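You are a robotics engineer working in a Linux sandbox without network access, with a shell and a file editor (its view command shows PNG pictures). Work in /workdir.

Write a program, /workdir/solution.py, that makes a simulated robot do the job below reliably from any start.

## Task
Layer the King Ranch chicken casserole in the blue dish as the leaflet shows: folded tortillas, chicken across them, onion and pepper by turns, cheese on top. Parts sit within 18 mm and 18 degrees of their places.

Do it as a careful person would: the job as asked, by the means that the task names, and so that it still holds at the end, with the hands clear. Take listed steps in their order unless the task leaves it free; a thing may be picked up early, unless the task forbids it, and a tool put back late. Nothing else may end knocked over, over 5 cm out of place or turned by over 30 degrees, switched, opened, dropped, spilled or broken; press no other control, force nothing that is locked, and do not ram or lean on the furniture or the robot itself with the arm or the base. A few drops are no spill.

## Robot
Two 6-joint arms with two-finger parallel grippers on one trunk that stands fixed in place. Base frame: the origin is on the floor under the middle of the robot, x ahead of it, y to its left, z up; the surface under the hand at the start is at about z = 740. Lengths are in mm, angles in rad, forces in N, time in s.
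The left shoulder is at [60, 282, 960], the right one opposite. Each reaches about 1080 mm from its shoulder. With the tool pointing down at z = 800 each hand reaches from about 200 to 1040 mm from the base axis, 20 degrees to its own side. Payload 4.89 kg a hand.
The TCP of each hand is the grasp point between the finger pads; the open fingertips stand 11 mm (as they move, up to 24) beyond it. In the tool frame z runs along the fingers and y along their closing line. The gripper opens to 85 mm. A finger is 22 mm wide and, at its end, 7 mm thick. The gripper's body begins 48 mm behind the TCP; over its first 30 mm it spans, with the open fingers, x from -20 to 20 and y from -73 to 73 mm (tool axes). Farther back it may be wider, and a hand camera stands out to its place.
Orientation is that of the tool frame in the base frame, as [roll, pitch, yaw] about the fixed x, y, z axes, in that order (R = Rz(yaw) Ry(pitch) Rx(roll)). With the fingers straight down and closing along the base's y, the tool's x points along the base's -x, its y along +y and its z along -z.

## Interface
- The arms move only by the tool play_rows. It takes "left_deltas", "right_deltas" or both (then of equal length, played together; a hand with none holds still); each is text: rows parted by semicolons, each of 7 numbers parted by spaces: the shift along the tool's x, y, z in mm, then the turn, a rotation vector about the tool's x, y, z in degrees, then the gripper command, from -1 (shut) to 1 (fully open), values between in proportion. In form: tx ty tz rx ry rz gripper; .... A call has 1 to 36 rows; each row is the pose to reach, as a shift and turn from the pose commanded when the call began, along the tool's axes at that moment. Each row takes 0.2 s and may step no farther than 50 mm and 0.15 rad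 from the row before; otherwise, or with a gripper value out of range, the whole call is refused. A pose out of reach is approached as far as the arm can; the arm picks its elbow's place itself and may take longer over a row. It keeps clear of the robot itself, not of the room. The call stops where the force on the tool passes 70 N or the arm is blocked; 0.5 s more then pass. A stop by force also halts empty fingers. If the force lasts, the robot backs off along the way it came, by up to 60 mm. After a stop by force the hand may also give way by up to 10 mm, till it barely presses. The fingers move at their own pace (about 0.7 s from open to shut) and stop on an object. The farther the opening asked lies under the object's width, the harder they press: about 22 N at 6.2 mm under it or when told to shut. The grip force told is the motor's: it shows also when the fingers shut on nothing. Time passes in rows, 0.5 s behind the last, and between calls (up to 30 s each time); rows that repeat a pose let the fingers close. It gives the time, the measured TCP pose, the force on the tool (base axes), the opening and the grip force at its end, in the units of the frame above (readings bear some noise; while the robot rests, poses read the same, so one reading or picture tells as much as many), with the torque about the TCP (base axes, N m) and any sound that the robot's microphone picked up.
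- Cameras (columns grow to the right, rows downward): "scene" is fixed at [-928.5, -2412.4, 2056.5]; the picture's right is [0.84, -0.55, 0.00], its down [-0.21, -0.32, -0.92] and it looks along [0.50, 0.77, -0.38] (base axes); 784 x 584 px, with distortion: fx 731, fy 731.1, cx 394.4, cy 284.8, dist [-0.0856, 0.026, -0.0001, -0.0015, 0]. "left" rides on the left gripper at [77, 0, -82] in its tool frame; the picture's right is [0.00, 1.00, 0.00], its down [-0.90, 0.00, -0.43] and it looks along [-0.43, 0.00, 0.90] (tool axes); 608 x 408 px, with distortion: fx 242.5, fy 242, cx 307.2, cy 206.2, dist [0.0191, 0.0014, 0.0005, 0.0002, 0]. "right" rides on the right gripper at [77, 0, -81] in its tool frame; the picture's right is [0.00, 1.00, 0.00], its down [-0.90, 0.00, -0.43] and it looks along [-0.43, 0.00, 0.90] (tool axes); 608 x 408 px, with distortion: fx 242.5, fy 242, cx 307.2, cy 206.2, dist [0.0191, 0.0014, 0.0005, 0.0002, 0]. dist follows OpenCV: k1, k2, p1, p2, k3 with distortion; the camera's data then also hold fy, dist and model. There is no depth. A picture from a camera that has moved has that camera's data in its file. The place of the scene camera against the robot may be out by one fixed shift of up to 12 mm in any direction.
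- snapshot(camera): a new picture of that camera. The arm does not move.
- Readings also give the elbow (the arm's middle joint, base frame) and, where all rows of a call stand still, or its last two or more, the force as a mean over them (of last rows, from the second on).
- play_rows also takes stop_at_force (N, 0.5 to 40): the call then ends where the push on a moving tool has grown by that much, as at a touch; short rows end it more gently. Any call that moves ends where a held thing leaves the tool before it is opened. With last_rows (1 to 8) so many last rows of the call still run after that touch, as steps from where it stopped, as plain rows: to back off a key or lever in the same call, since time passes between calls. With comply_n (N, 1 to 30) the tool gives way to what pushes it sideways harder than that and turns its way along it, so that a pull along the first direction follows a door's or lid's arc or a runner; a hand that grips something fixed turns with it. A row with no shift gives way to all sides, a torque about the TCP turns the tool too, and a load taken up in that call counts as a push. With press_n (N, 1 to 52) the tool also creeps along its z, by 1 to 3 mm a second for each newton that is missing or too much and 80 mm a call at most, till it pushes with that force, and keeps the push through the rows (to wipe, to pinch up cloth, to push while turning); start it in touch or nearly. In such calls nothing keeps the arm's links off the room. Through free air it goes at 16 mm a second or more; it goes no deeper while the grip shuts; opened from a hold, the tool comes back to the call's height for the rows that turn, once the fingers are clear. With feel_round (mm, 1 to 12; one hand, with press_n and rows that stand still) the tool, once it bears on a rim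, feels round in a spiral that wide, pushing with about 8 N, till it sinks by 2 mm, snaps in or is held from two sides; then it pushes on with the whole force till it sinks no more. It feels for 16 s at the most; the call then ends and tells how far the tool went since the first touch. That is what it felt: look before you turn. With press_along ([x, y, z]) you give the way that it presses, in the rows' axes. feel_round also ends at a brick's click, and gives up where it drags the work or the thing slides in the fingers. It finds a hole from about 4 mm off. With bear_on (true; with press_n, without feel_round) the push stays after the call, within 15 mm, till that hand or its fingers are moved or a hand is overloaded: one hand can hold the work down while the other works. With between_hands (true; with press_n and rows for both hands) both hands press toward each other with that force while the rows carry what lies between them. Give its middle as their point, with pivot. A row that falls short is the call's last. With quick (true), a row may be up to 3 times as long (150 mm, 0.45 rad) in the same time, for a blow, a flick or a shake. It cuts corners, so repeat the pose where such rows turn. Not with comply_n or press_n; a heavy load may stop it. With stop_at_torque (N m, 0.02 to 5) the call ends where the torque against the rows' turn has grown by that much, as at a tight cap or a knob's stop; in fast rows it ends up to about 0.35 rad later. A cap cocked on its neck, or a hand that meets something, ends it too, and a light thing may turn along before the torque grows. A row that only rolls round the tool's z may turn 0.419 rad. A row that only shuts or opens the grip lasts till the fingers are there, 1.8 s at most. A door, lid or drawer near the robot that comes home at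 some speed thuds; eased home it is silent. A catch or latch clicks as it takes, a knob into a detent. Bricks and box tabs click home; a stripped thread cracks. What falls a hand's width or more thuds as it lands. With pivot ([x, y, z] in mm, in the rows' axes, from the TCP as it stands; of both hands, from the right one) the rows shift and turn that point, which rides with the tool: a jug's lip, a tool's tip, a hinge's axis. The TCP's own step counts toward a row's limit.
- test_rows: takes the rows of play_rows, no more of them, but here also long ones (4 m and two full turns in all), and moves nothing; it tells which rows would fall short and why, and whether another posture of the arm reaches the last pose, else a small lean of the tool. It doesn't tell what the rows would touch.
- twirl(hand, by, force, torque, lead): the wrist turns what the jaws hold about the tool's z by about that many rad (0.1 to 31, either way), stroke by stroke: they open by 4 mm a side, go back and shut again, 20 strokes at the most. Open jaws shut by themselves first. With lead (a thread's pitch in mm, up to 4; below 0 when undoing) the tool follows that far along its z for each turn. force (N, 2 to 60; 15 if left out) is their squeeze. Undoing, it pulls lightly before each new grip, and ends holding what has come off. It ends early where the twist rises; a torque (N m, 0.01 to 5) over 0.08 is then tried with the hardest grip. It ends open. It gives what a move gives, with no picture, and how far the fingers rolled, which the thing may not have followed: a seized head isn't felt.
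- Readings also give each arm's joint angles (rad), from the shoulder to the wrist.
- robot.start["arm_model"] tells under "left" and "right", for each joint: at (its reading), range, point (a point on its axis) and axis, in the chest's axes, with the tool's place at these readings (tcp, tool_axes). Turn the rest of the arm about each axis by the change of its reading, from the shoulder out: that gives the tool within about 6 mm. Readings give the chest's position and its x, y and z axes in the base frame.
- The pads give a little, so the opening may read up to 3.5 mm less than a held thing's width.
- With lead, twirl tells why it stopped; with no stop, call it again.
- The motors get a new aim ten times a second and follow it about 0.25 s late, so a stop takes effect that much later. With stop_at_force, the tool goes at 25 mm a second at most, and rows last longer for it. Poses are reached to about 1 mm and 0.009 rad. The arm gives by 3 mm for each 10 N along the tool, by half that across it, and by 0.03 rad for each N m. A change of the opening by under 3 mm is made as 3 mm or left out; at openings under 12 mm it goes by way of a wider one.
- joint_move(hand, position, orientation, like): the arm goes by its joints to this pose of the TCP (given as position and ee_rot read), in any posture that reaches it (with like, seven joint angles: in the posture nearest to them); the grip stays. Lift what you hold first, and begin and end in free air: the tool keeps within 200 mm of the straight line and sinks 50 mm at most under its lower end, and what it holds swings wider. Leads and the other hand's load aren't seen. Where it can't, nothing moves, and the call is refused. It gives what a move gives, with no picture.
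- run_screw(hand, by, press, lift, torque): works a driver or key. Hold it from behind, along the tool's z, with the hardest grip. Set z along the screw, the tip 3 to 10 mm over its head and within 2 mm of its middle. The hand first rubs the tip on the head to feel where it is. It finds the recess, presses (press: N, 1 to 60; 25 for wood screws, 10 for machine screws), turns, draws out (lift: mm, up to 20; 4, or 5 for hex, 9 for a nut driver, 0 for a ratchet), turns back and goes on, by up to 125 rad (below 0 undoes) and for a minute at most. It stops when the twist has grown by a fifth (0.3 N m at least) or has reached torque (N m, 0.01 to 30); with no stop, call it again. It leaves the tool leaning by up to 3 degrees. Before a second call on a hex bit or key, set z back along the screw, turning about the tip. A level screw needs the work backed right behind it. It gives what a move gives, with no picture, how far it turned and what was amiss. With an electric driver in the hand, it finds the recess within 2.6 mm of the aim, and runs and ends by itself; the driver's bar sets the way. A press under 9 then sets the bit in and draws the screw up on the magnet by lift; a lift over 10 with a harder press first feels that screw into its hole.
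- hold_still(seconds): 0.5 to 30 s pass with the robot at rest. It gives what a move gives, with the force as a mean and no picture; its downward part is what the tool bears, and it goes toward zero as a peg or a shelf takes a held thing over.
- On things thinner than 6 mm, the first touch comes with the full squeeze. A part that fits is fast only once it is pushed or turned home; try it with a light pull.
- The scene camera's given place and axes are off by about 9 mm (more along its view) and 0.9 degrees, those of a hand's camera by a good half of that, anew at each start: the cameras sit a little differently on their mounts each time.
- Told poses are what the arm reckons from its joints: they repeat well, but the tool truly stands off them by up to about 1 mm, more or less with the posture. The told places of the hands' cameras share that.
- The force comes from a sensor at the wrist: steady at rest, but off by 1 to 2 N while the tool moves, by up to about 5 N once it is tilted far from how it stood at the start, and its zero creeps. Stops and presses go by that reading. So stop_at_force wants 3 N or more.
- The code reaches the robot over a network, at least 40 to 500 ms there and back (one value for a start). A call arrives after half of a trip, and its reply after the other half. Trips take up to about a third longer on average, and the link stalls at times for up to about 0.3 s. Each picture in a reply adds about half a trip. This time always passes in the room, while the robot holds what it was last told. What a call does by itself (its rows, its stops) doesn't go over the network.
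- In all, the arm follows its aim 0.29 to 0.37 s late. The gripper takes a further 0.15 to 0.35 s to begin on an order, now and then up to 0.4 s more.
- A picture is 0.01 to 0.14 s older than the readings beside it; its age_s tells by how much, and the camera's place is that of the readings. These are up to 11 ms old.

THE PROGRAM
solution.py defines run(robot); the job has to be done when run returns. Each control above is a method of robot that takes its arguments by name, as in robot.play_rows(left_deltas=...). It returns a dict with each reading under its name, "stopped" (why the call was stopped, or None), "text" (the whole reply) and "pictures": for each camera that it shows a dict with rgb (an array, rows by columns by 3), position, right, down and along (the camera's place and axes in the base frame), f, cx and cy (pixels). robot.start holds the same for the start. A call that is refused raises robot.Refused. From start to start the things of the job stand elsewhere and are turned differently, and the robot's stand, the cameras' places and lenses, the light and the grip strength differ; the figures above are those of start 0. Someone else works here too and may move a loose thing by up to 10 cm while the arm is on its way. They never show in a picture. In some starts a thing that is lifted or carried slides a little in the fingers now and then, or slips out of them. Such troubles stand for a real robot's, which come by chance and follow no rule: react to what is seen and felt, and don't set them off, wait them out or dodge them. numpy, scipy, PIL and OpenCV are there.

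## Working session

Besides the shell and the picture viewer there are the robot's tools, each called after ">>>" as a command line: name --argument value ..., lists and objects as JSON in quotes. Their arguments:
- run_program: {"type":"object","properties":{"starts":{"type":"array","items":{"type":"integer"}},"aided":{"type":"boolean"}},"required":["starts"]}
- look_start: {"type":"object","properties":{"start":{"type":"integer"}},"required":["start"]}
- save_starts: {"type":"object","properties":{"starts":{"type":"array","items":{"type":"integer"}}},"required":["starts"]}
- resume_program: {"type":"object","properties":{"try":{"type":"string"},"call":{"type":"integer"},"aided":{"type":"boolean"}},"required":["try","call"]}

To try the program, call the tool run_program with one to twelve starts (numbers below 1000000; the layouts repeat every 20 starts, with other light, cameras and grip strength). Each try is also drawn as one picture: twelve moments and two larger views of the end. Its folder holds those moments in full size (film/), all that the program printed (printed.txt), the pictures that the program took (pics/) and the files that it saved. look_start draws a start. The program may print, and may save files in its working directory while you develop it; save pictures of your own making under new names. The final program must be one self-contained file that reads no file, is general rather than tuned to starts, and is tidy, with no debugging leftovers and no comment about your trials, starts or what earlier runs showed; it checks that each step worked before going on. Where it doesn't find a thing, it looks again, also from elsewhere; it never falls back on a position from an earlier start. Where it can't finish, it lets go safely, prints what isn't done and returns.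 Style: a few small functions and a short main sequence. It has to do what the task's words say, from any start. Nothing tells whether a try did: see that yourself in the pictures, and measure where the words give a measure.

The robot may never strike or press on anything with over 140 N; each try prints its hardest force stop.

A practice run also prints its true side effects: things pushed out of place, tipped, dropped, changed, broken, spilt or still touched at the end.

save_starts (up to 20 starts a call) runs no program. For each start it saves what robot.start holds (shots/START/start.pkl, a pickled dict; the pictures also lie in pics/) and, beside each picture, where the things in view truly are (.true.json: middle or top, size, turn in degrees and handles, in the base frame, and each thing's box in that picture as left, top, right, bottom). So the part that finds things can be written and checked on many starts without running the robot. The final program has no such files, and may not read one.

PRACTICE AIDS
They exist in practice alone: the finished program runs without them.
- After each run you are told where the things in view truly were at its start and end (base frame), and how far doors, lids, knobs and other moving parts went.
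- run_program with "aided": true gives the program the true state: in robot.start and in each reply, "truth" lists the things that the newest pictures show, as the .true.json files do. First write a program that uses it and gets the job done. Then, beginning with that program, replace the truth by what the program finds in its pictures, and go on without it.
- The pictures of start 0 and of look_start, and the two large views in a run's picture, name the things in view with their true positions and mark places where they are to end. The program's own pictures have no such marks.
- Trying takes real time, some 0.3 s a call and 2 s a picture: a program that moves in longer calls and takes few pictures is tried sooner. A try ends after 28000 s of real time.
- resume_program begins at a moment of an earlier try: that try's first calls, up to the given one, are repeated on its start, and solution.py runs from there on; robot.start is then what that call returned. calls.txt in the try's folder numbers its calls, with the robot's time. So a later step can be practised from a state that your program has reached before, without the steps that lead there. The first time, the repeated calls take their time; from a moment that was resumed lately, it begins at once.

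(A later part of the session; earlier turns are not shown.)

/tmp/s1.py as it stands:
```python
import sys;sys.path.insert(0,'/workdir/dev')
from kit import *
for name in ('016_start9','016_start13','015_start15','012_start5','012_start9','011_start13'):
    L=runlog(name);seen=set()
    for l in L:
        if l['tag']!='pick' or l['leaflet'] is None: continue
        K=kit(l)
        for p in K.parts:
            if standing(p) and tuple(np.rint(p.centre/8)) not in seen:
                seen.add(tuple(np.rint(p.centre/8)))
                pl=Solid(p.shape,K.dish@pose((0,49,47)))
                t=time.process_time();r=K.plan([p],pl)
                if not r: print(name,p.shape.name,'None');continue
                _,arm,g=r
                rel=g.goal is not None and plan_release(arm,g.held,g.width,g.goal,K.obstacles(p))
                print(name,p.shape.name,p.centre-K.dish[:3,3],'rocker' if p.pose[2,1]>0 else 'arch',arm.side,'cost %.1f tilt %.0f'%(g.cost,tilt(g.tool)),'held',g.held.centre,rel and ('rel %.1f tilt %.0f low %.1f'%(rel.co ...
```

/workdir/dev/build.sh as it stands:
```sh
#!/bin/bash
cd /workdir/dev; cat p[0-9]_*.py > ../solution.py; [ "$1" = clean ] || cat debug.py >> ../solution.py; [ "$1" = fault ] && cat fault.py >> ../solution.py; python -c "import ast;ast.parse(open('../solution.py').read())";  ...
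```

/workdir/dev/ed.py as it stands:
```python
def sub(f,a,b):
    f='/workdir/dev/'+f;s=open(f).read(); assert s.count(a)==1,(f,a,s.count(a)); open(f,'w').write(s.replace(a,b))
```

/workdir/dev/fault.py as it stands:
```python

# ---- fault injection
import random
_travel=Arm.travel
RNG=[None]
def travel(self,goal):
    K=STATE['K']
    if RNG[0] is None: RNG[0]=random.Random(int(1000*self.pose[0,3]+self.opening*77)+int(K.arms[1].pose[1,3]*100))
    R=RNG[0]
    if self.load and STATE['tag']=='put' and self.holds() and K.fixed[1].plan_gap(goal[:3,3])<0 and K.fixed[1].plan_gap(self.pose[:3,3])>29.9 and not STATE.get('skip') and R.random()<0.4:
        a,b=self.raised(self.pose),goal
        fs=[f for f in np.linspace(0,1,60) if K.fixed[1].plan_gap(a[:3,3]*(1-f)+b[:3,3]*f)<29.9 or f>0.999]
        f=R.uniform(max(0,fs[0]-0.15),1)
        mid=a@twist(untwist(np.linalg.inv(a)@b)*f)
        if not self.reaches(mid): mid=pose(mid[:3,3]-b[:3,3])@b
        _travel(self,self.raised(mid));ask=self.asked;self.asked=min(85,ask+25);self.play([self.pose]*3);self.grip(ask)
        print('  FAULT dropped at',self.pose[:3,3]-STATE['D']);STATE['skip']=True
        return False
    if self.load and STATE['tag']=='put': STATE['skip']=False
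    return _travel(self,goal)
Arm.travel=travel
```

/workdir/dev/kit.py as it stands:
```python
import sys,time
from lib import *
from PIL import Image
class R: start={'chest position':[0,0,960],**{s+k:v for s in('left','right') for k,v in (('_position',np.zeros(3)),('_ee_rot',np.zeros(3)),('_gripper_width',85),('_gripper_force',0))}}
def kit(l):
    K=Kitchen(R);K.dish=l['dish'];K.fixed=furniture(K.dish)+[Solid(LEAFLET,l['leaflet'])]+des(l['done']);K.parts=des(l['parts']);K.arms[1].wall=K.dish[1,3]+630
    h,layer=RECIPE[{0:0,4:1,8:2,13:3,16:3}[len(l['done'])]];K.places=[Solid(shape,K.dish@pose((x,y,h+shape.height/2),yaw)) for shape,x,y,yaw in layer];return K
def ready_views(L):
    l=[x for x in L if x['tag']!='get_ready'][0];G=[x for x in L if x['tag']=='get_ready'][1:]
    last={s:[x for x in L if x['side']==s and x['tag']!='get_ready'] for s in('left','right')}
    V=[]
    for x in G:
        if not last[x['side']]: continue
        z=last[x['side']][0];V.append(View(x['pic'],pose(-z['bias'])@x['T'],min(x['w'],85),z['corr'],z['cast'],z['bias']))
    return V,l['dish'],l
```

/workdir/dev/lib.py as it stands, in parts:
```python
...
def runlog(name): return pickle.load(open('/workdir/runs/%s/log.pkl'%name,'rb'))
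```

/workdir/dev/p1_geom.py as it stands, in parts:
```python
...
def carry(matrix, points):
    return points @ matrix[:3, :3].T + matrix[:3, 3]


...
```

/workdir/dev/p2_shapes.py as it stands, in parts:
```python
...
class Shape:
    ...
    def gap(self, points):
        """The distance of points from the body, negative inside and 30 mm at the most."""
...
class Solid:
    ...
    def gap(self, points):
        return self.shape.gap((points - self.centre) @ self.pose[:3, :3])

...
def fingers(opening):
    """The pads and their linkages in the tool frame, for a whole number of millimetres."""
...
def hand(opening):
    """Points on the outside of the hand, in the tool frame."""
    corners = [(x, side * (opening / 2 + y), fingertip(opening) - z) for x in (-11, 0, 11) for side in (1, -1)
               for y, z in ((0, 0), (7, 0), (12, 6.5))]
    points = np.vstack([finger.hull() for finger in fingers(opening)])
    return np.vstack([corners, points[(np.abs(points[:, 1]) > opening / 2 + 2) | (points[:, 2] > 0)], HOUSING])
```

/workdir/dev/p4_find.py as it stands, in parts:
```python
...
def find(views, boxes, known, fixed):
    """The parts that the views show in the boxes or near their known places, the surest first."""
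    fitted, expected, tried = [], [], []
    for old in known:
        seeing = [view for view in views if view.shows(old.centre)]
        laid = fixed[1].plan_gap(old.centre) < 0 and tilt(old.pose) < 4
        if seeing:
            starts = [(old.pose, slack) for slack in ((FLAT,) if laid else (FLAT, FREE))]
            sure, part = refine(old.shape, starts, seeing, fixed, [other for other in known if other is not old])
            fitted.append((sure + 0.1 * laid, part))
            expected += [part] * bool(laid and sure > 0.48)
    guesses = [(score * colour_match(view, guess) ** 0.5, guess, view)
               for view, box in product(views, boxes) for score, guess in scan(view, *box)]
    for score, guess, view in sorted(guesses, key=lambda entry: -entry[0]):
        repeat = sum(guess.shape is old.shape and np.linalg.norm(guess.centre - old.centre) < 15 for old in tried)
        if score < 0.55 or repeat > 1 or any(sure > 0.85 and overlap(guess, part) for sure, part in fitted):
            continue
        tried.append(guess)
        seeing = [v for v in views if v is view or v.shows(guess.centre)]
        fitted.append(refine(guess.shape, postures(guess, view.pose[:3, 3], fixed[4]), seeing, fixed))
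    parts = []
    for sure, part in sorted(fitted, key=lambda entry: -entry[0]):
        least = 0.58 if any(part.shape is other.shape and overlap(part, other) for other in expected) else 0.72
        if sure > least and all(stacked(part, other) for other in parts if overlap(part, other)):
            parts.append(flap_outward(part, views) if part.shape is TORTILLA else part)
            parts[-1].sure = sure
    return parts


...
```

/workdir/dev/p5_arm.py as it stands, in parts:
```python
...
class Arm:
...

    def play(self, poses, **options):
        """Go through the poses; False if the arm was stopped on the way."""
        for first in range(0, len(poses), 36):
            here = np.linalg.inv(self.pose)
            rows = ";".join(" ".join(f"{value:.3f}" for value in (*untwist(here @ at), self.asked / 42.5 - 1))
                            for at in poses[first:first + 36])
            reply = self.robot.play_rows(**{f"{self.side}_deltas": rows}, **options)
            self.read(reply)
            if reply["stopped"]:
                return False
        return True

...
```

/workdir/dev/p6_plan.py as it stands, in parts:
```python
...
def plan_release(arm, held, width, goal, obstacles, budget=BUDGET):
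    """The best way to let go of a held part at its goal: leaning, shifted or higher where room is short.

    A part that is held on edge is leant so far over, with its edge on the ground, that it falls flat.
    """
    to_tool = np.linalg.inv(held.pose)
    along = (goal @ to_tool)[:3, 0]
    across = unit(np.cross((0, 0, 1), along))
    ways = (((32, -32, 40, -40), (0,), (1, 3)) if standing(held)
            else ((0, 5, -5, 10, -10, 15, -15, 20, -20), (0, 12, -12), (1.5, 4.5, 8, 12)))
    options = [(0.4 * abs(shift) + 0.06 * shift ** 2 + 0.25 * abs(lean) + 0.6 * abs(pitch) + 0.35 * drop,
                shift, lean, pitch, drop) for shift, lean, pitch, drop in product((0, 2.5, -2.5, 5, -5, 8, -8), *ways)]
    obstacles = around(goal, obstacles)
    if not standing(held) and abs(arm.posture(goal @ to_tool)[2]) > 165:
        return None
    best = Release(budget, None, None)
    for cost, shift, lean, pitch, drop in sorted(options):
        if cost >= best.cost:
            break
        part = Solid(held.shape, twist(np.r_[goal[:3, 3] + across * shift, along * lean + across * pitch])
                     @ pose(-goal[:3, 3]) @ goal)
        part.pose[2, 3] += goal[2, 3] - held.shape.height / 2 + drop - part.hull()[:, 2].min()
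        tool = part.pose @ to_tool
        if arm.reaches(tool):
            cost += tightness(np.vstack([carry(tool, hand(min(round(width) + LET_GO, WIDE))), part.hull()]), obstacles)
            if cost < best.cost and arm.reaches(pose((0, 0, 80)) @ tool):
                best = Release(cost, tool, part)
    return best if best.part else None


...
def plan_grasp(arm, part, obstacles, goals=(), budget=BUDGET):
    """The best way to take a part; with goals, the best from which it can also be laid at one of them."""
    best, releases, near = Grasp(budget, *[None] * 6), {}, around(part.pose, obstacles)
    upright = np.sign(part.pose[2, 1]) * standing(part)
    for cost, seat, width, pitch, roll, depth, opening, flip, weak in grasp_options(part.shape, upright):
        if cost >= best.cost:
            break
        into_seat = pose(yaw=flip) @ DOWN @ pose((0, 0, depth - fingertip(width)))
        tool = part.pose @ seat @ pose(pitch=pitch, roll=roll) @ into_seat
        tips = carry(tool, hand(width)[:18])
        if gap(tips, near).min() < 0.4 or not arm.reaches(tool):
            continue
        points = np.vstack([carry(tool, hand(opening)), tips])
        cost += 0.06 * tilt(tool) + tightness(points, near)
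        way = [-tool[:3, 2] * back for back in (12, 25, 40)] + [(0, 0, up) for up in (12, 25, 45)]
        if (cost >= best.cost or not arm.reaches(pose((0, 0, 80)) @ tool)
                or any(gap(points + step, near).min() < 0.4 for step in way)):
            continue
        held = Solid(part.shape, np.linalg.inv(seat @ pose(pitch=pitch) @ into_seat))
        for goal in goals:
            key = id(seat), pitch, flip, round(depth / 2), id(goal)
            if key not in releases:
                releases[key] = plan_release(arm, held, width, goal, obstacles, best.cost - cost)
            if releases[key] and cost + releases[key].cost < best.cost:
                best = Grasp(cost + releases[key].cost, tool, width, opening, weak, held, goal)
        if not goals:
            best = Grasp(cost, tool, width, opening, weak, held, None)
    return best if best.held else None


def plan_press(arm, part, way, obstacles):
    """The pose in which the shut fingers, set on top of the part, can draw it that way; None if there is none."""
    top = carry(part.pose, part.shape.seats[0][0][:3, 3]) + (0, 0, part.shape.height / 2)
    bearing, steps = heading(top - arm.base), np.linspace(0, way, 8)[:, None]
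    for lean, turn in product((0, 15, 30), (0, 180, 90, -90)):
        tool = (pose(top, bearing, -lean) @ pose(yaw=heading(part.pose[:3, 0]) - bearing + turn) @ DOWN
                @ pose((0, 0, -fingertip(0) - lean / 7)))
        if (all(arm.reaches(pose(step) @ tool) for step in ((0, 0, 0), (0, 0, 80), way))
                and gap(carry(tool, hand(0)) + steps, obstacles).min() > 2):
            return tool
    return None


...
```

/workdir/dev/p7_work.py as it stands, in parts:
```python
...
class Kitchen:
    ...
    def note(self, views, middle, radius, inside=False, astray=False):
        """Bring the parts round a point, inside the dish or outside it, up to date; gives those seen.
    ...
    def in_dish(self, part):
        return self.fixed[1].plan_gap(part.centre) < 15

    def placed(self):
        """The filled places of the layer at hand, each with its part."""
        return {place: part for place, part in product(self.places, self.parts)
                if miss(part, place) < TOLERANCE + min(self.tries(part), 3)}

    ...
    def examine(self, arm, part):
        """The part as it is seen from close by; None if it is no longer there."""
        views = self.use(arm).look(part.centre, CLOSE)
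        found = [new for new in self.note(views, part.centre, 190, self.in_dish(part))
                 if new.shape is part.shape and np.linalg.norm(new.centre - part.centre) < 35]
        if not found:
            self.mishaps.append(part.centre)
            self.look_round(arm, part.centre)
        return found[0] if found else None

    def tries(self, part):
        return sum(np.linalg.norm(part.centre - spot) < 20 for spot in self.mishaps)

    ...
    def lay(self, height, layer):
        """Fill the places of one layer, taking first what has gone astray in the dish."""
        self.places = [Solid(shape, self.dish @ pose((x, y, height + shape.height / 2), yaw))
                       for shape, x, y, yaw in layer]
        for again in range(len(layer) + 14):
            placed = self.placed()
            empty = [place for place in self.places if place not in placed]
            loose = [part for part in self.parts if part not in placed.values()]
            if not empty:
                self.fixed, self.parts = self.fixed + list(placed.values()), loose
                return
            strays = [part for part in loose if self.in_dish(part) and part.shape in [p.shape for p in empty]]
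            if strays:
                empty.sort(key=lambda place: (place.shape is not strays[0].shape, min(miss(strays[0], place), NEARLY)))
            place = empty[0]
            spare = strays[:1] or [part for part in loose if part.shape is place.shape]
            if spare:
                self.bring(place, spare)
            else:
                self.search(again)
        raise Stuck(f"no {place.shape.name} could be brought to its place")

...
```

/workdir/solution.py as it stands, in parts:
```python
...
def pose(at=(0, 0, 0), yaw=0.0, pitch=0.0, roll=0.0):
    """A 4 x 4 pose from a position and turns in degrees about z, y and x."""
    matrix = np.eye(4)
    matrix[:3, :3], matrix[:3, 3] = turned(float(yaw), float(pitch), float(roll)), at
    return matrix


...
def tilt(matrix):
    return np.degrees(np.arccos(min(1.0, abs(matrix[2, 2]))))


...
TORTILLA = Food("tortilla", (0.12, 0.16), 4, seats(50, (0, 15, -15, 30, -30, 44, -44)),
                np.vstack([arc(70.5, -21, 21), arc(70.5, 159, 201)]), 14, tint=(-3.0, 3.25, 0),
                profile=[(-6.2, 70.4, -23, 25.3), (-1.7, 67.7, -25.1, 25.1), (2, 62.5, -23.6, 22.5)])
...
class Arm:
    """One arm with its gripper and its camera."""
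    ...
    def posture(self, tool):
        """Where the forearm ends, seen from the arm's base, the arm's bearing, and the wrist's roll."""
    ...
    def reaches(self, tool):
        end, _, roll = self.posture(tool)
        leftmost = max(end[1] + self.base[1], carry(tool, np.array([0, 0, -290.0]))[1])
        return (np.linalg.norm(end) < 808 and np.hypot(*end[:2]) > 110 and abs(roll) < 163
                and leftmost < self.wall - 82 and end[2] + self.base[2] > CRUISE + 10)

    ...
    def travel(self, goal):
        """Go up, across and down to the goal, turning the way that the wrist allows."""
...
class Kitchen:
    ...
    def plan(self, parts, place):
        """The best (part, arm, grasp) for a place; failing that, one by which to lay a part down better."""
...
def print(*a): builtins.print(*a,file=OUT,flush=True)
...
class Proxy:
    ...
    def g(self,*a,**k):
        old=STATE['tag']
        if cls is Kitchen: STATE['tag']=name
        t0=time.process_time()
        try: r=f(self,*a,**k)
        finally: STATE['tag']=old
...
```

```bash
cd /workdir/dev; python - <<'EOF'
from ed import sub
sub('p7_work.py','''        found = [new for new in self.note(views, part.centre, 190, self.in_dish(part))
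                 if new.shape is part.shape and np.linalg.norm(new.centre - part.centre) < 35]
''','''        found = [new for new in self.note(views, part.centre, 190, self.in_dish(part)) if new.shape is part.shape
                 and np.linalg.norm(new.centre - part.centre) < 35 and new not in self.placed().values()]
''')
sub('p7_work.py','''            strays = [part for part in loose if self.in_dish(part) and part.shape in [p.shape for p in empty]]
''','''            strays = [part for part in loose if self.in_dish(part) and self.tries(part) < 5
                      and part.shape in [place.shape for place in empty]]
''')
EOF
cd ../runs; sed -n 28,72p 017_start33/log.txt | cut -c1-190; grep -A7 "examine tortilla@\[2[5-9]" 017_start29/log.txt | cut -c1-190
```

```text
#84 t=206 examine tortilla@[-15.6 224.8 759.7] y0 t1 0.93 err [-1.4 -0.8 -1.3] tilt 0
  plan 1 tortilla@[  0.  32. 769.] y-0 t0 -> left cost 14.6 open 59 tilt 5 held [-0.   0.  19.6]  cpu 1
   grip 46.0 -> 48.8 5.3N
  pick True last 0.88 0.6
   inhand err [-1.2  1.2 -1.1] yaw 0 tilt 10 5 
   grip 55.0 -> 55.2 0.1N
  put tortilla@[  0.  32. 769.] y-0 t0
  seen tor 1 -94 768 y-1 t1 | tor 1 32 768 y-0 t0 | tor 0 94 768 y-1 t1
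  truth fol 2 33 769 y-90 t0 | fol 1 95 769 y-91 t0 | fol 2 -92 769 y-91 t0
  plan 1 tortilla@[ -0. -32. 769.] y-0 t0 -> left cost 15.0 open 64 tilt 15 held [44.   0.  17.6]  cpu 1
#104 t=244 examine tortilla@[266.8 351.9 752.8] y90 t19 0.96 err [-0.   0.3 -2.2] tilt 22
  plan 1 tortilla@[ -0. -32. 769.] y-0 t0 -> left cost 16.5 open 64 tilt 21 held [ 0.   0.  20.6]  cpu 1
   TRAVEL failed left [910.7 386.9 809.5] [908.  386.7 872.3]
  pick False last 0.88 0.6
  plan 1 tortilla@[ -0. -32. 769.] y-0 t0 -> left cost 16.5 open 64 tilt 21 held [ 0.   0.  20.6]  cpu 1
#111 t=263 examine tortilla@[266.8 351.7 752.8] y90 t19 0.96 err [ 0.   0.1 -2.2] tilt 22
  plan 1 tortilla@[ -0. -32. 769.] y-0 t0 -> left cost 16.2 open 64 tilt 11 held [-0.   0.  18.6]  cpu 1
   STOP 114 drag stopped in row 12 (left hand): the force on the tool changed by as muc [897.8, 372.2, 787.8] [1.3, -0.1, 1.9] 0.0 16.8
   ease short 13.4
  ASTRAY None ['tortilla@[280.  360.7 749.3] y90 t9 0.91 err [-1.8  0.1  2.3] tilt 0'] cpu 2
  DRAG True tortilla@[279.3 373.4 752.8] y90 t19 cpu 2
  plan 1 tortilla@[ -0. -32. 769.] y-0 t0 -> None cpu 2
#128 t=302 examine tortilla@[279.  360.8 749.2] y90 t9 0.90 err [-2.8  0.2  2.2] tilt 0
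  plan 1 tortilla@[ -0. -32. 769.] y-0 t0 -> None cpu 3
   STOP 131 drag stopped in row 18 (left hand): the force on the tool changed by as muc [909.9, 382.1, 778.3] [0.9, 0.0, 1.9] 0.0 10.6
   ease short 6.9
  ASTRAY None ['tortilla@[304.  360.5 749.3] y90 t9 0.95 err [-1.7 -0.1  2.3] tilt 0'] cpu 2
  DRAG True tortilla@[304.  360.8 749.2] y90 t9 cpu 2
  plan 1 tortilla@[ -0. -32. 769.] y-0 t0 -> left cost 5.8 open 64 tilt 9 held [-0.   0.  18.6]  cpu 0
#145 t=341 examine tortilla@[304.1 360.8 749.3] y90 t9 0.90 err [-1.7  0.2  2.3] tilt 0
  plan 1 tortilla@[ -0. -32. 769.] y-0 t0 -> left cost 5.8 open 64 tilt 9 held [-0.   0.  18.6]  cpu 0
   grip 46.0 -> 49.2 5.3N
  pick True last 0.86 2.7
   inhand err [0.1 1.  2.3] yaw 0 tilt 9 0 
   grip 55.0 -> 55.6 0.0N
  put tortilla@[ -0. -32. 769.] y-0 t0
  seen tor 1 -95 768 y-1 t1 | tor 1 32 768 y-0 t1 | tor -2 -32 769 y-0 t0 | tor 0 94 768 y-1 t1
  truth fol 2 33 769 y-90 t0 | fol 1 95 769 y-91 t0 | fol 2 -92 769 y-91 t0 | fol 0 -30 769 y-90 t0
  plan 4 chicken@[ 34.1  62.  785. ] y90 t0 -> right cost 1.8 open 59 tilt 0 held [-0.   0.  15.4]  cpu 0
#166 t=388 examine chicken@[ 109.7 -255.8  762.7] y90 t0 0.98 err [-1.1 -0.5 -0.3] tilt 0
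  plan 1 chicken@[ 34.1  62.  785. ] y90 t0 -> right cost 1.8 open 59 tilt 0 held [-0.   0.  15.4]  cpu 0
   grip 41.5 -> 43.6 4.7N
  pick True last 0.95 1.2
   inhand err [-0.7 -0.7  0.6] yaw 0 tilt 5 5 
   grip 50.0 -> 50.4 0.0N
#77 t=179 examine tortilla@[267.7 351.  753.9] y90 t19 0.98 err [-0.5  0.8 -1.1] tilt 22
  plan 1 tortilla@[  0.  32. 769.] y-0 t0 -> left cost 10.1 open 64 tilt 11 held [-0.   0.  17.6]  cpu 0
   grip 46.0 -> 48.7 6.7N
  pick True last 0.90 1.3
   inhand err [-2.1 -0.9 -0.8] yaw -0 tilt 20 10 
   grip 55.0 -> 55.2 0.2N
  put tortilla@[  0.  32. 769.] y-0 t0
  seen tor 2 -95 769 y-1 t1 | tor 1 33 769 y0 t0 | tor 1 92 769 y-0 t1
```

```bash
cd /workdir/runs; ls 017_start33; sed -n 103,108p 017_start33/calls.txt | cut -c1-500; grep -h "TRAVEL failed" 0*/log.txt -B1 | grep -v "STOP" | grep -B1 TRAVEL | cut -c1-140 | tail -30
```

```text
calls.txt
film
film.png
log.pkl
log.txt
pics
printed.txt
solution.py
103 242.2 s snapshot
104 244.4 s play_rows
105 244.5 s snapshot
106 252.2 s play_rows
107 258.4 s play_rows
108 258.4 s snapshot
--
   TRAVEL failed right [680.7 160.4 867.4] [ 841.9 -137.8  868.2] (array([613.6, 414.4, 149.8]), np.float64(34.0325043869921), np.float64(34
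--
   TRAVEL failed right [545.8  83.2 868.4] [ 659.9 -172.1  867.6] (array([497.6, 336.3, 156.5]), np.float64(34.05433603812033), np.float64(-
--
   TRAVEL failed left [578.1  62.1 869.2] [512.  355.7 869.4] (array([ 475.9, -195.5,  151.1]), np.float64(-22.329954333593243), np.float64(
--
   TRAVEL failed left [578.3  20.7 863.2] [654.2  29.1 864.3]
--
   TRAVEL failed left [578.8 -86.5 869.9] [688.  339.1 870. ]
--
   TRAVEL failed right [568.5  53.1 869.2] [ 738.5 -157.9  869. ]
--
   TRAVEL failed left [578.8  60.7 870.2] [531.  355.8 877.4]
--
   TRAVEL failed left [716.9 282.6 880.1] [721.3 250.3 872. ]
--
   TRAVEL failed left [549.7  49.  869.6] [569.7  69.9 870.7]
--
   TRAVEL failed right [679.4 156.3 865.9] [827.6 -33.7 866.6]
--
   TRAVEL failed right [579.3 158.8 865.5] [665.7 122.4 865.9]
--
   TRAVEL failed right [579.4 108.6 873.4] [ 704.1 -167.5  874.5]
--
  plan 1 tortilla@[  0.  32. 769.] y-0 t0 -> left cost 13.9 open 64 tilt 15 held [44.   0.  17.6]  cpu 0
   TRAVEL failed left [910.3 415.2 808.5] [907.6 413.7 869.6]
--
  plan 1 tortilla@[ -0. -32. 769.] y-0 t0 -> left cost 16.5 open 64 tilt 21 held [ 0.   0.  20.6]  cpu 1
   TRAVEL failed left [910.7 386.9 809.5] [908.  386.7 872.3]
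```

```bash
cd /workdir/dev; cat > /tmp/a8.py <<'EOF'
import sys;sys.path.insert(0,'/workdir/dev');sys.path.insert(0,'/tmp')
from kit import *
L=runlog('017_start33');i=[i for i,l in enumerate(L) if l['n']==104][0];l=L[i];K=kit(L[i+1]);arm=K.arms[1];arm.pose=l['T']
p=[p for p in K.parts if p.shape is TORTILLA and not K.in_dish(p)][0]
K.busy=arm;_,arm,g=K.plan([p],K.places[3]);above=g.tool@pose((0,0,-40));print(above[:3,3],tilt(above))
P=[];arm.play=lambda poses:P.extend(poses);arm.travel(above);print(len(P))
for q in P[::3]+P[-5:]:
    e,b,r=arm.posture(q);print(q[:3,3],'reach %.0f bearing %.0f roll %.0f'%(np.linalg.norm(e),b,r),arm.reaches(q))
open('/tmp/t.py','w').write('''
def run(robot):
    np.set_printoptions(precision=2,suppress=True)
    arm=Arm(robot,'left');f=robot.play_rows
    class Q:
        def play_rows(s,**k):
            o=f(**k);print(o['text'][:1200]);return o
    arm.robot=Q();print(arm.travel(np.array(%r)),arm.pose[:3,3])
'''%above.tolist())
EOF
python /tmp/a8.py; ./build.sh clean; cat /tmp/t.py >> ../solution.py
```

```text
[910.7 386.9 809.5] 20.786982480872403
22
[868.1 370.9 865.5] reach 714 bearing 6 roll 6 True
[873.1 372.8 866.3] reach 726 bearing 7 roll -4 True
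[880.7 375.6 867.6] reach 745 bearing 7 roll -20 True
[888.2 378.4 868.9] reach 764 bearing 8 roll -35 True
[895.7 381.3 870.1] reach 783 bearing 9 roll -51 True
[903.2 384.1 871.4] reach 802 bearing 10 roll -66 True
[910.7 386.9 872.6] reach 822 bearing 10 roll -81 False
[910.7 386.9 809.5] reach 811 bearing 10 roll -81 False
[908.2 386.  872.2] reach 815 bearing 10 roll -76 False
[910.7 386.9 872.6] reach 822 bearing 10 roll -81 False
[910.7 386.9 841.1] reach 816 bearing 10 roll -81 False
[910.7 386.9 809.5] reach 811 bearing 10 roll -81 False
[910.7 386.9 809.5] reach 811 bearing 10 roll -81 False
1163 ../solution.py
```

```bash
cd /workdir/dev; python - <<'EOF'
from ed import sub
sub('p5_arm.py','''    def play(self, poses, **options):''','''    def gets_to(self, tool):
        """Whether the arm reaches a pose, and also the ways up from it, straight and along the fingers."""
        return all(map(self.reaches, (tool, pose((0, 0, 80)) @ tool, pose((0, 0, 50)) @ tool @ pose((0, 0, -40)))))

    def play(self, poses, **options):''')
sub('p6_plan.py','if cost < best.cost and arm.reaches(pose((0, 0, 80)) @ tool):','if cost < best.cost and arm.gets_to(tool):')
sub('p6_plan.py','''        if (cost >= best.cost or not arm.reaches(pose((0, 0, 80)) @ tool)
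                or any(gap(points + step, near).min() < 0.4 for step in way)):''','''        if cost >= best.cost or not arm.gets_to(tool) or any(gap(points + step, near).min() < 0.4 for step in way):''')
sub('p6_plan.py','''        if (all(arm.reaches(pose(step) @ tool) for step in ((0, 0, 0), (0, 0, 80), way))
                and gap(carry(tool, hand(0)) + steps, obstacles).min() > 2):''','''        if (arm.gets_to(tool) and arm.gets_to(pose(way) @ tool)
                and gap(carry(tool, hand(0)) + steps, obstacles).min() > 2):''')
EOF
python /tmp/a8.py | head -1; python /tmp/s1.py | cut -c1-150 | awk 'NR%3==1'; ./build.sh fault
```

```text
[906.9 371.3 810.4] 10.790369494296261
016_start9 green pepper [-78.9 434.2  -2.8] rocker left cost 19.1 tilt 5 held [-38.9   0.   26.9] ('rel 11.1 tilt 40 low 3.0', array([200.2, 109.7,   
015_start15 red pepper [ 51.1 222.6  10.7] rocker left cost 14.9 tilt 3 held [-38.9  -0.   25.9] ('rel 9.1 tilt 32 low 3.0', array([120., 280.,   7.])
015_start15 red pepper [ 81.3 226.9  10.5] rocker left cost 14.8 tilt 1 held [-38.9   0.   25.9] ('rel 9.1 tilt 32 low 3.0', array([ 80., 320.,   7.])
015_start15 red pepper [ 91.8 228.3  10.5] rocker left cost 14.8 tilt 1 held [-38.9   0.   25.9] ('rel 9.1 tilt 32 low 3.0', array([ 90., 320.,   7.])
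012_start9 red pepper [145.9 421.9   7.6] rocker left cost 15.0 tilt 4 held [38.9 -0.  25.9] ('rel 9.1 tilt 32 low 3.0', array([150.3, 289.8,   7. ]),
011_start13 green pepper [ 10.3 350.2  10.5] rocker left cost 14.8 tilt 0 held [-38.9   0.   25.9] ('rel 9.1 tilt 32 low 3.0', array([ 10.4, 260. ,   
1281 ../solution.py
```

>>> run_program --starts '[37,22,27,35,32,20]' --aided true

```text
start 37: the program ran to its end; ended at 120 s after 41 calls; force stops 0; side effects: none; picture: runs/018_start37/film.png
truly, at the start (base frame, mm): folded tortilla middle [565.0, 345.0, 761.0], turned -90.0 degrees; folded tortilla middle [565.0, 425.0, 761.0], turned -90.0 degrees; folded tortilla middle [735.0, 345.0, 761.0], turned -90.0 degrees; folded tortilla middle [769.0, 527.0, 761.0], turned -2.0 degrees; chicken piece middle [530.0, -136.0, 763.0], turned -90.0 degrees; chicken piece middle [610.0, -136.0, 763.0], turned -90.0 degrees; chicken piece middle [690.0, -136.0, 763.0], turned -90.0 degrees; chicken piece middle [770.0, -136.0, 763.0], turned -90.0 degrees; half onion slice middle [448.0, -223.0, 754.0], turned 155.0 degrees; half onion slice middle [645.0, -268.0, 761.0], turned 145.0 degrees; half onion slice middle [824.0, -265.0, 761.0], turned -104.0 degrees; green pepper strip middle [539.0, 522.0, 761.0], turned -36.0 degrees; red pepper strip middle [667.0, 521.0, 761.0], turned 153.0 degrees; cheese slice middle [796.0, 255.0, 759.0], turned 176.0 degrees; cheese slice middle [785.0, 120.0, 759.0], turned -90.0 degrees; cheese slice middle [817.0, 13.0, 759.0], turned 103.0 degrees
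truly, at the end (base frame, mm): folded tortilla middle [565.0, 345.0, 761.0], turned -90.0 degrees; folded tortilla middle [565.0, 425.0, 761.0], turned -90.0 degrees; folded tortilla middle [735.0, 345.0, 761.0], turned -90.0 degrees; folded tortilla middle [769.0, 527.0, 761.0], turned -2.0 degrees; chicken piece middle [530.0, -136.0, 763.0], turned -90.0 degrees; chicken piece middle [610.0, -136.0, 763.0], turned -90.0 degrees; chicken piece middle [690.0, -136.0, 763.0], turned -90.0 degrees; chicken piece middle [770.0, -136.0, 763.0], turned -90.0 degrees; half onion slice middle [448.0, -223.0, 754.0], turned 155.0 degrees; half onion slice middle [645.0, -268.0, 761.0], turned 145.0 degrees; half onion slice middle [824.0, -265.0, 761.0], turned -104.0 degrees; green pepper strip middle [539.0, 522.0, 761.0], turned -36.0 degrees; red pepper strip middle [667.0, 521.0, 761.0], turned 153.0 degrees; cheese slice middle [796.0, 255.0, 759.0], turned 176.0 degrees; cheese slice middle [785.0, 120.0, 759.0], turned -90.0 degrees; cheese slice middle [817.0, 13.0, 759.0], turned 103.0 degrees

start 22: the program ran to its end; ended at 116 s after 41 calls; force stops 0; side effects: none; picture: runs/018_start22/film.png
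truly, at the start (base frame, mm): folded tortilla middle [565.0, 245.0, 761.0], turned -90.0 degrees; folded tortilla middle [565.0, 325.0, 761.0], turned -90.0 degrees; folded tortilla middle [735.0, 245.0, 761.0], turned -90.0 degrees; folded tortilla middle [774.0, 399.0, 761.0], turned -177.0 degrees; chicken piece middle [493.0, -265.0, 763.0], turned -10.0 degrees; chicken piece middle [610.0, -236.0, 763.0], turned -90.0 degrees; chicken piece middle [690.0, -236.0, 763.0], turned -90.0 degrees; chicken piece middle [770.0, -236.0, 763.0], turned -90.0 degrees; half onion slice middle [462.0, -397.0, 756.0], turned -137.0 degrees; half onion slice middle [635.0, -375.0, 761.0], turned 69.0 degrees; half onion slice middle [826.0, -385.0, 761.0], turned -72.0 degrees; green pepper strip middle [531.0, 387.0, 761.0], turned 107.0 degrees; red pepper strip middle [650.0, 406.0, 761.0], turned -128.0 degrees; cheese slice middle [787.0, 141.0, 759.0], turned 83.0 degrees; cheese slice middle [806.0, 34.0, 759.0], turned -114.0 degrees; cheese slice middle [745.0, -111.0, 759.0], turned 126.0 degrees
truly, at the end (base frame, mm): folded tortilla middle [565.0, 245.0, 761.0], turned -90.0 degrees; folded tortilla middle [565.0, 325.0, 761.0], turned -90.0 degrees; folded tortilla middle [735.0, 245.0, 761.0], turned -90.0 degrees; folded tortilla middle [774.0, 399.0, 761.0], turned -177.0 degrees; chicken piece middle [493.0, -265.0, 763.0], turned -10.0 degrees; chicken piece middle [610.0, -236.0, 763.0], turned -90.0 degrees; chicken piece middle [690.0, -236.0, 763.0], turned -90.0 degrees; chicken piece middle [770.0, -236.0, 763.0], turned -90.0 degrees; half onion slice middle [462.0, -397.0, 756.0], turned -137.0 degrees; half onion slice middle [635.0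, -375.0, 761.0], turned 69.0 degrees; half onion slice middle [826.0, -385.0, 761.0], turned -72.0 degrees; green pepper strip middle [531.0, 387.0, 761.0], turned 107.0 degrees; red pepper strip middle [650.0, 406.0, 761.0], turned -128.0 degrees; cheese slice middle [787.0, 141.0, 759.0], turned 83.0 degrees; cheese slice middle [806.0, 34.0, 759.0], turned -114.0 degrees; cheese slice middle [745.0, -111.0, 759.0], turned 126.0 degrees

start 27: the program ran to its end; ended at 116 s after 41 calls; force stops 0; side effects: none; picture: runs/018_start27/film.png
truly, at the start (base frame, mm): folded tortilla middle [494.0, 192.0, 757.0], turned 104.0 degrees; folded tortilla middle [615.0, 275.0, 761.0], turned -90.0 degrees; folded tortilla middle [785.0, 195.0, 761.0], turned -90.0 degrees; folded tortilla middle [785.0, 275.0, 761.0], turned -90.0 degrees; chicken piece middle [580.0, -286.0, 763.0], turned -90.0 degrees; chicken piece middle [660.0, -286.0, 763.0], turned -90.0 degrees; chicken piece middle [729.0, -270.0, 763.0], turned 91.0 degrees; chicken piece middle [854.0, -303.0, 763.0], turned 149.0 degrees; half onion slice middle [589.0, -456.0, 755.0], turned -67.0 degrees; half onion slice middle [700.0, -398.0, 761.0], turned -90.0 degrees; half onion slice middle [834.0, -395.0, 761.0], turned 83.0 degrees; green pepper strip middle [562.0, 342.0, 761.0], turned -68.0 degrees; red pepper strip middle [689.0, 356.0, 761.0], turned 125.0 degrees; cheese slice middle [813.0, 71.0, 759.0], turned -123.0 degrees; cheese slice middle [785.0, -24.0, 759.0], turned -159.0 degrees; cheese slice middle [836.0, -184.0, 759.0], turned 131.0 degrees
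truly, at the end (base frame, mm): folded tortilla middle [494.0, 192.0, 757.0], turned 104.0 degrees; folded tortilla middle [615.0, 275.0, 761.0], turned -90.0 degrees; folded tortilla middle [785.0, 195.0, 761.0], turned -90.0 degrees; folded tortilla middle [785.0, 275.0, 761.0], turned -90.0 degrees; chicken piece middle [580.0, -286.0, 763.0], turned -90.0 degrees; chicken piece middle [660.0, -286.0, 763.0], turned -90.0 degrees; chicken piece middle [729.0, -270.0, 763.0], turned 91.0 degrees; chicken piece middle [854.0, -303.0, 763.0], turned 149.0 degrees; half onion slice middle [589.0, -456.0, 755.0], turned -67.0 degrees; half onion slice middle [700.0, -398.0, 761.0], turned -90.0 degrees; half onion slice middle [834.0, -395.0, 761.0], turned 83.0 degrees; green pepper strip middle [562.0, 342.0, 761.0], turned -68.0 degrees; red pepper strip middle [689.0, 356.0, 761.0], turned 125.0 degrees; cheese slice middle [813.0, 71.0, 759.0], turned -123.0 degrees; cheese slice middle [785.0, -24.0, 759.0], turned -159.0 degrees; cheese slice middle [836.0, -184.0, 759.0], turned 131.0 degrees

start 35: the program ran to its end; ended at 112 s after 41 calls; force stops 0; side effects: none; picture: runs/018_start35/film.png
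truly, at the start (base frame, mm): folded tortilla middle [565.0, 245.0, 761.0], turned -90.0 degrees; folded tortilla middle [565.0, 325.0, 761.0], turned -90.0 degrees; folded tortilla middle [735.0, 245.0, 761.0], turned -90.0 degrees; folded tortilla middle [735.0, 325.0, 761.0], turned -90.0 degrees; chicken piece middle [492.0, -264.0, 763.0], turned -179.0 degrees; chicken piece middle [610.0, -236.0, 763.0], turned -90.0 degrees; chicken piece middle [690.0, -236.0, 763.0], turned -90.0 degrees; chicken piece middle [781.0, -211.0, 763.0], turned -123.0 degrees; half onion slice middle [507.0, -379.0, 761.0], turned -47.0 degrees; half onion slice middle [642.0, -379.0, 761.0], turned -173.0 degrees; half onion slice middle [768.0, -348.0, 761.0], turned -90.0 degrees; green pepper strip middle [516.0, 435.0, 758.0], turned 17.0 degrees; red pepper strip middle [768.0, 424.0, 759.0], turned 50.0 degrees; cheese slice middle [732.0, 149.0, 759.0], turned -41.0 degrees; cheese slice middle [785.0, 34.0, 759.0], turned 32.0 degrees; cheese slice middle [739.0, -75.0, 759.0], turned -99.0 degrees
truly, at the end (base frame, mm): folded tortilla middle [565.0, 245.0, 761.0], turned -90.0 degrees; folded tortilla middle [565.0, 325.0, 761.0], turned -90.0 degrees; folded tortilla middle [735.0, 245.0, 761.0], turned -90.0 degrees; folded tortilla middle [735.0, 325.0, 761.0], turned -90.0 degrees; chicken piece middle [492.0, -264.0, 763.0], turned -179.0 degrees; chicken piece middle [610.0, -236.0, 763.0], turned -90.0 degrees; chicken piece middle [690.0, -236.0, 763.0], turned -90.0 degrees; chicken piece middle [781.0, -211.0, 763.0], turned -123.0 degrees; half onion slice middle [507.0, -379.0, 761.0], turned -47.0 degrees; half onion slice middle [642.0,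 -379.0, 761.0], turned -173.0 degrees; half onion slice middle [768.0, -348.0, 761.0], turned -90.0 degrees; green pepper strip middle [516.0, 435.0, 758.0], turned 17.0 degrees; red pepper strip middle [768.0, 424.0, 759.0], turned 50.0 degrees; cheese slice middle [732.0, 149.0, 759.0], turned -41.0 degrees; cheese slice middle [785.0, 34.0, 759.0], turned 32.0 degrees; cheese slice middle [739.0, -75.0, 759.0], turned -99.0 degrees

start 32: the program ran to its end; ended at 119 s after 41 calls; force stops 0; side effects: none; picture: runs/018_start32/film.png
truly, at the start (base frame, mm): folded tortilla middle [615.0, 195.0, 761.0], turned -90.0 degrees; folded tortilla middle [615.0, 275.0, 761.0], turned -90.0 degrees; folded tortilla middle [785.0, 195.0, 761.0], turned -90.0 degrees; folded tortilla middle [865.0, 341.0, 761.0], turned 15.0 degrees; chicken piece middle [541.0, -292.0, 763.0], turned -150.0 degrees; chicken piece middle [660.0, -286.0, 763.0], turned -90.0 degrees; chicken piece middle [740.0, -286.0, 763.0], turned -90.0 degrees; chicken piece middle [842.0, -287.0, 763.0], turned -46.0 degrees; half onion slice middle [565.0, -433.0, 761.0], turned 156.0 degrees; half onion slice middle [739.0, -453.0, 757.0], turned -11.0 degrees; half onion slice middle [834.0, -448.0, 759.0], turned 47.0 degrees; green pepper strip middle [589.0, 374.0, 761.0], turned -67.0 degrees; red pepper strip middle [727.0, 392.0, 757.0], turned -117.0 degrees; cheese slice middle [835.0, 78.0, 759.0], turned -90.0 degrees; cheese slice middle [843.0, -5.0, 759.0], turned -10.0 degrees; cheese slice middle [859.0, -95.0, 759.0], turned -8.0 degrees
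truly, at the end (base frame, mm): folded tortilla middle [615.0, 195.0, 761.0], turned -90.0 degrees; folded tortilla middle [615.0, 275.0, 761.0], turned -90.0 degrees; folded tortilla middle [785.0, 195.0, 761.0], turned -90.0 degrees; folded tortilla middle [865.0, 341.0, 761.0], turned 15.0 degrees; chicken piece middle [541.0, -292.0, 763.0], turned -150.0 degrees; chicken piece middle [660.0, -286.0, 763.0], turned -90.0 degrees; chicken piece middle [740.0, -286.0, 763.0], turned -90.0 degrees; chicken piece middle [842.0, -287.0, 763.0], turned -46.0 degrees; half onion slice middle [565.0, -433.0, 761.0], turned 156.0 degrees; half onion slice middle [739.0, -453.0, 757.0], turned -11.0 degrees; half onion slice middle [834.0, -448.0, 759.0], turned 47.0 degrees; green pepper strip middle [589.0, 374.0, 761.0], turned -67.0 degrees; red pepper strip middle [727.0, 392.0, 757.0], turned -117.0 degrees; cheese slice middle [835.0, 78.0, 759.0], turned -90.0 degrees; cheese slice middle [843.0, -5.0, 759.0], turned -10.0 degrees; cheese slice middle [859.0, -95.0, 759.0], turned -8.0 degrees

start 20: the program ran to its end; ended at 108 s after 41 calls; force stops 0; side effects: none; picture: runs/018_start20/film.png
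truly, at the start (base frame, mm): folded tortilla middle [565.0, 295.0, 761.0], turned -90.0 degrees; folded tortilla middle [565.0, 375.0, 761.0], turned -90.0 degrees; folded tortilla middle [735.0, 295.0, 761.0], turned -90.0 degrees; folded tortilla middle [776.0, 383.0, 761.0], turned 89.0 degrees; chicken piece middle [437.0, -189.0, 749.0], turned 81.0 degrees; chicken piece middle [610.0, -186.0, 763.0], turned -90.0 degrees; chicken piece middle [690.0, -186.0, 763.0], turned -90.0 degrees; chicken piece middle [770.0, -186.0, 763.0], turned -90.0 degrees; half onion slice middle [532.0, -233.0, 761.0], turned 170.0 degrees; half onion slice middle [650.0, -298.0, 761.0], turned -90.0 degrees; half onion slice middle [840.0, -224.0, 757.0], turned 10.0 degrees; green pepper strip middle [563.0, 488.0, 758.0], turned -169.0 degrees; red pepper strip middle [792.0, 493.0, 757.0], turned -52.0 degrees; cheese slice middle [805.0, 185.0, 759.0], turned 30.0 degrees; cheese slice middle [763.0, 74.0, 759.0], turned -180.0 degrees; cheese slice middle [803.0, -53.0, 759.0], turned 107.0 degrees
truly, at the end (base frame, mm): folded tortilla middle [565.0, 295.0, 761.0], turned -90.0 degrees; folded tortilla middle [565.0, 375.0, 761.0], turned -90.0 degrees; folded tortilla middle [735.0, 295.0, 761.0], turned -90.0 degrees; folded tortilla middle [776.0, 383.0, 761.0], turned 89.0 degrees; chicken piece middle [437.0, -189.0, 749.0], turned 81.0 degrees; chicken piece middle [610.0, -186.0, 763.0], turned -90.0 degrees; chicken piece middle [690.0, -186.0, 763.0], turned -90.0 degrees; chicken piece middle [770.0, -186.0, 763.0], turned -90.0 degrees; half onion slice middle [532.0, -233.0, 761.0], turned 170.0 degrees; half onion slice middle [650.0, -298.0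, 761.0], turned -90.0 degrees; half onion slice middle [840.0, -224.0, 757.0], turned 10.0 degrees; green pepper strip middle [563.0, 488.0, 758.0], turned -169.0 degrees; red pepper strip middle [792.0, 493.0, 757.0], turned -52.0 degrees; cheese slice middle [805.0, 185.0, 759.0], turned 30.0 degrees; cheese slice middle [763.0, 74.0, 759.0], turned -180.0 degrees; cheese slice middle [803.0, -53.0, 759.0], turned 107.0 degrees
```

```bash
cd /workdir/runs; cut -c1-200 018_start37/log.txt | head -30
```

```text
dish [580.7 121.5 754.    0.    0.   -0.1] bias [-2.3 -0.9  0. ] leaflet [972.6 122.2 849.6] parts 16 [4, 4, 3, 1, 1, 3] cpu 56
  plan 4 tortilla@[  0.1  96.  769. ] y-0 t0 -> left cost 9.0 open 64 tilt 0 held [-0.   0.  16.6]  cpu 4
Traceback (most recent call last):
  File "solution.py", line 1243, in run
    try: _run(Proxy(robot))
         ~~~~^^^^^^^^^^^^^^
  File "solution.py", line 1161, in run
    kitchen.lay(*layers[0])
    ~~~~~~~~~~~^^^^^^^^^^^^
  File "solution.py", line 1146, in lay
    self.bring(place, spare)
    ~~~~~~~~~~^^^^^^^^^^^^^^
  File "solution.py", line 1118, in bring
    part = self.examine(arm, part)
  File "solution.py", line 1195, in g
    try: r=f(self,*a,**k)
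           ~^^^^^^^^^^^^^
  File "solution.py", line 1000, in examine
    found = [new for new in self.note(views, part.centre, 190, self.in_dish(part)) if new.shape is part.shape
                            ~~~~~~~~~^^^^^^^^^^^^^^^^^^^^^^^^^^^^^^^^^^^^^^^^^^^^^
  File "solution.py", line 1195, in g
    try: r=f(self,*a,**k)
           ~^^^^^^^^^^^^^
  File "solution.py", line 956, in note
    likely = known + inside * [place for place in self.places if place not in self.placed()]
                     ~~~~~~~^~~~~~~~~~~~~~~~~~~~~~~~~~~~~~~~~~~~~~~~~~~~~~~~~~~~~~~~~~~~~~~~
TypeError: can't multiply sequence by non-int of type 'numpy.bool'

RESULT worst 464 ['tortilla 129 0 0', 'tortilla 320 0 0', 'tortilla 192 0 0', 'tortilla 256 0 0', 'chicken 320 0 0', 'chicken 321 0 0', 'chicken 197 0 0', 'chicken 197 0 0', 'onion 464 -115 18', 'gree
END t=120 cpu=61
```

```bash
cd /workdir/dev; python - <<'EOF'
from ed import sub
sub('p7_work.py','known + inside * [place for place in self.places if place not in self.placed()]','known + [place for place in self.places if inside and place not in self.placed()]')
sub('p4_find.py','''            expected += [part] * bool(laid and sure > 0.48)
''','''            if laid and sure > 0.48:
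                expected.append(part)
''')
EOF
grep -n "astray \*\| \* \[" p*.py; ./build.sh fault
```

```text
p7_work.py:97:        boxes += astray * [box(at_hand, 220, 220, 270, self.dish[2, 3] + height) for height in (35, 70)]
p7_work.py:119:        views = self.use(arm).look(middle, INTO_DISH + astray * (SLANT + HIGH))
1282 ../solution.py
```

>>> run_program --starts '[37,22]' --aided true

```text
start 37: the program ran to its end; ended at 1850 s after 588 calls; force stops 0; side effects: none; picture: runs/019_start37/film.png
truly, at the start (base frame, mm): folded tortilla middle [565.0, 345.0, 761.0], turned -90.0 degrees; folded tortilla middle [565.0, 425.0, 761.0], turned -90.0 degrees; folded tortilla middle [735.0, 345.0, 761.0], turned -90.0 degrees; folded tortilla middle [769.0, 527.0, 761.0], turned -2.0 degrees; chicken piece middle [530.0, -136.0, 763.0], turned -90.0 degrees; chicken piece middle [610.0, -136.0, 763.0], turned -90.0 degrees; chicken piece middle [690.0, -136.0, 763.0], turned -90.0 degrees; chicken piece middle [770.0, -136.0, 763.0], turned -90.0 degrees; half onion slice middle [448.0, -223.0, 754.0], turned 155.0 degrees; half onion slice middle [645.0, -268.0, 761.0], turned 145.0 degrees; half onion slice middle [824.0, -265.0, 761.0], turned -104.0 degrees; green pepper strip middle [539.0, 522.0, 761.0], turned -36.0 degrees; red pepper strip middle [667.0, 521.0, 761.0], turned 153.0 degrees; cheese slice middle [796.0, 255.0, 759.0], turned 176.0 degrees; cheese slice middle [785.0, 120.0, 759.0], turned -90.0 degrees; cheese slice middle [817.0, 13.0, 759.0], turned 103.0 degrees
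truly, at the end (base frame, mm): folded tortilla middle [579.0, 90.0, 769.0], turned -90.0 degrees; folded tortilla middle [580.0, 214.0, 769.0], turned -90.0 degrees; folded tortilla middle [581.0, 153.0, 769.0], turned -90.0 degrees; folded tortilla middle [578.0, 27.0, 769.0], turned -90.0 degrees; chicken piece middle [616.0, 182.0, 785.0], turned -91.0 degrees; chicken piece middle [531.0, 42.0, 798.0], turned 65.0 degrees; chicken piece middle [547.0, 182.0, 785.0], turned -90.0 degrees; chicken piece middle [612.0, 58.0, 785.0], turned -90.0 degrees; half onion slice middle [448.0, -223.0, 754.0], turned 155.0 degrees; half onion slice middle [645.0, -268.0, 761.0], turned 145.0 degrees; half onion slice middle [824.0, -265.0, 761.0], turned -104.0 degrees; green pepper strip middle [539.0, 522.0, 761.0], turned -36.0 degrees; red pepper strip middle [667.0, 521.0, 761.0], turned 153.0 degrees; cheese slice middle [796.0, 255.0, 759.0], turned 176.0 degrees; cheese slice middle [785.0, 120.0, 759.0], turned -90.0 degrees; cheese slice middle [817.0, 13.0, 759.0], turned 103.0 degrees

start 22: the program ran to its end; ended at 1684 s after 643 calls; force stops 0; side effects: none; picture: runs/019_start22/film.png
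truly, at the start (base frame, mm): folded tortilla middle [565.0, 245.0, 761.0], turned -90.0 degrees; folded tortilla middle [565.0, 325.0, 761.0], turned -90.0 degrees; folded tortilla middle [735.0, 245.0, 761.0], turned -90.0 degrees; folded tortilla middle [774.0, 399.0, 761.0], turned -177.0 degrees; chicken piece middle [493.0, -265.0, 763.0], turned -10.0 degrees; chicken piece middle [610.0, -236.0, 763.0], turned -90.0 degrees; chicken piece middle [690.0, -236.0, 763.0], turned -90.0 degrees; chicken piece middle [770.0, -236.0, 763.0], turned -90.0 degrees; half onion slice middle [462.0, -397.0, 756.0], turned -137.0 degrees; half onion slice middle [635.0, -375.0, 761.0], turned 69.0 degrees; half onion slice middle [826.0, -385.0, 761.0], turned -72.0 degrees; green pepper strip middle [531.0, 387.0, 761.0], turned 107.0 degrees; red pepper strip middle [650.0, 406.0, 761.0], turned -128.0 degrees; cheese slice middle [787.0, 141.0, 759.0], turned 83.0 degrees; cheese slice middle [806.0, 34.0, 759.0], turned -114.0 degrees; cheese slice middle [745.0, -111.0, 759.0], turned 126.0 degrees
truly, at the end (base frame, mm): folded tortilla middle [581.0, -12.0, 769.0], turned -90.0 degrees; folded tortilla middle [580.0, 113.0, 769.0], turned -89.0 degrees; folded tortilla middle [579.0, 52.0, 769.0], turned -90.0 degrees; folded tortilla middle [580.0, -74.0, 769.0], turned -90.0 degrees; chicken piece middle [545.0, -42.0, 785.0], turned -90.0 degrees; chicken piece middle [615.0, 82.0, 785.0], turned -91.0 degrees; chicken piece middle [615.0, -42.0, 785.0], turned -90.0 degrees; chicken piece middle [546.0, 82.0, 785.0], turned -90.0 degrees; half onion slice middle [581.0, -76.0, 801.0], turned -90.0 degrees; half onion slice middle [579.0, 117.0,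 801.0], turned -90.0 degrees; half onion slice middle [581.0, 18.0, 801.0], turned -91.0 degrees; green pepper strip middle [578.0, 67.0, 801.0], turned -90.0 degrees; red pepper strip middle [579.0, -30.0, 801.0], turned -90.0 degrees; cheese slice middle [578.0, -68.0, 813.0], turned 90.0 degrees; cheese slice middle [578.0, 20.0, 813.0], turned -90.0 degrees; cheese slice middle [579.0, 108.0, 813.0], turned 90.0 degrees
```

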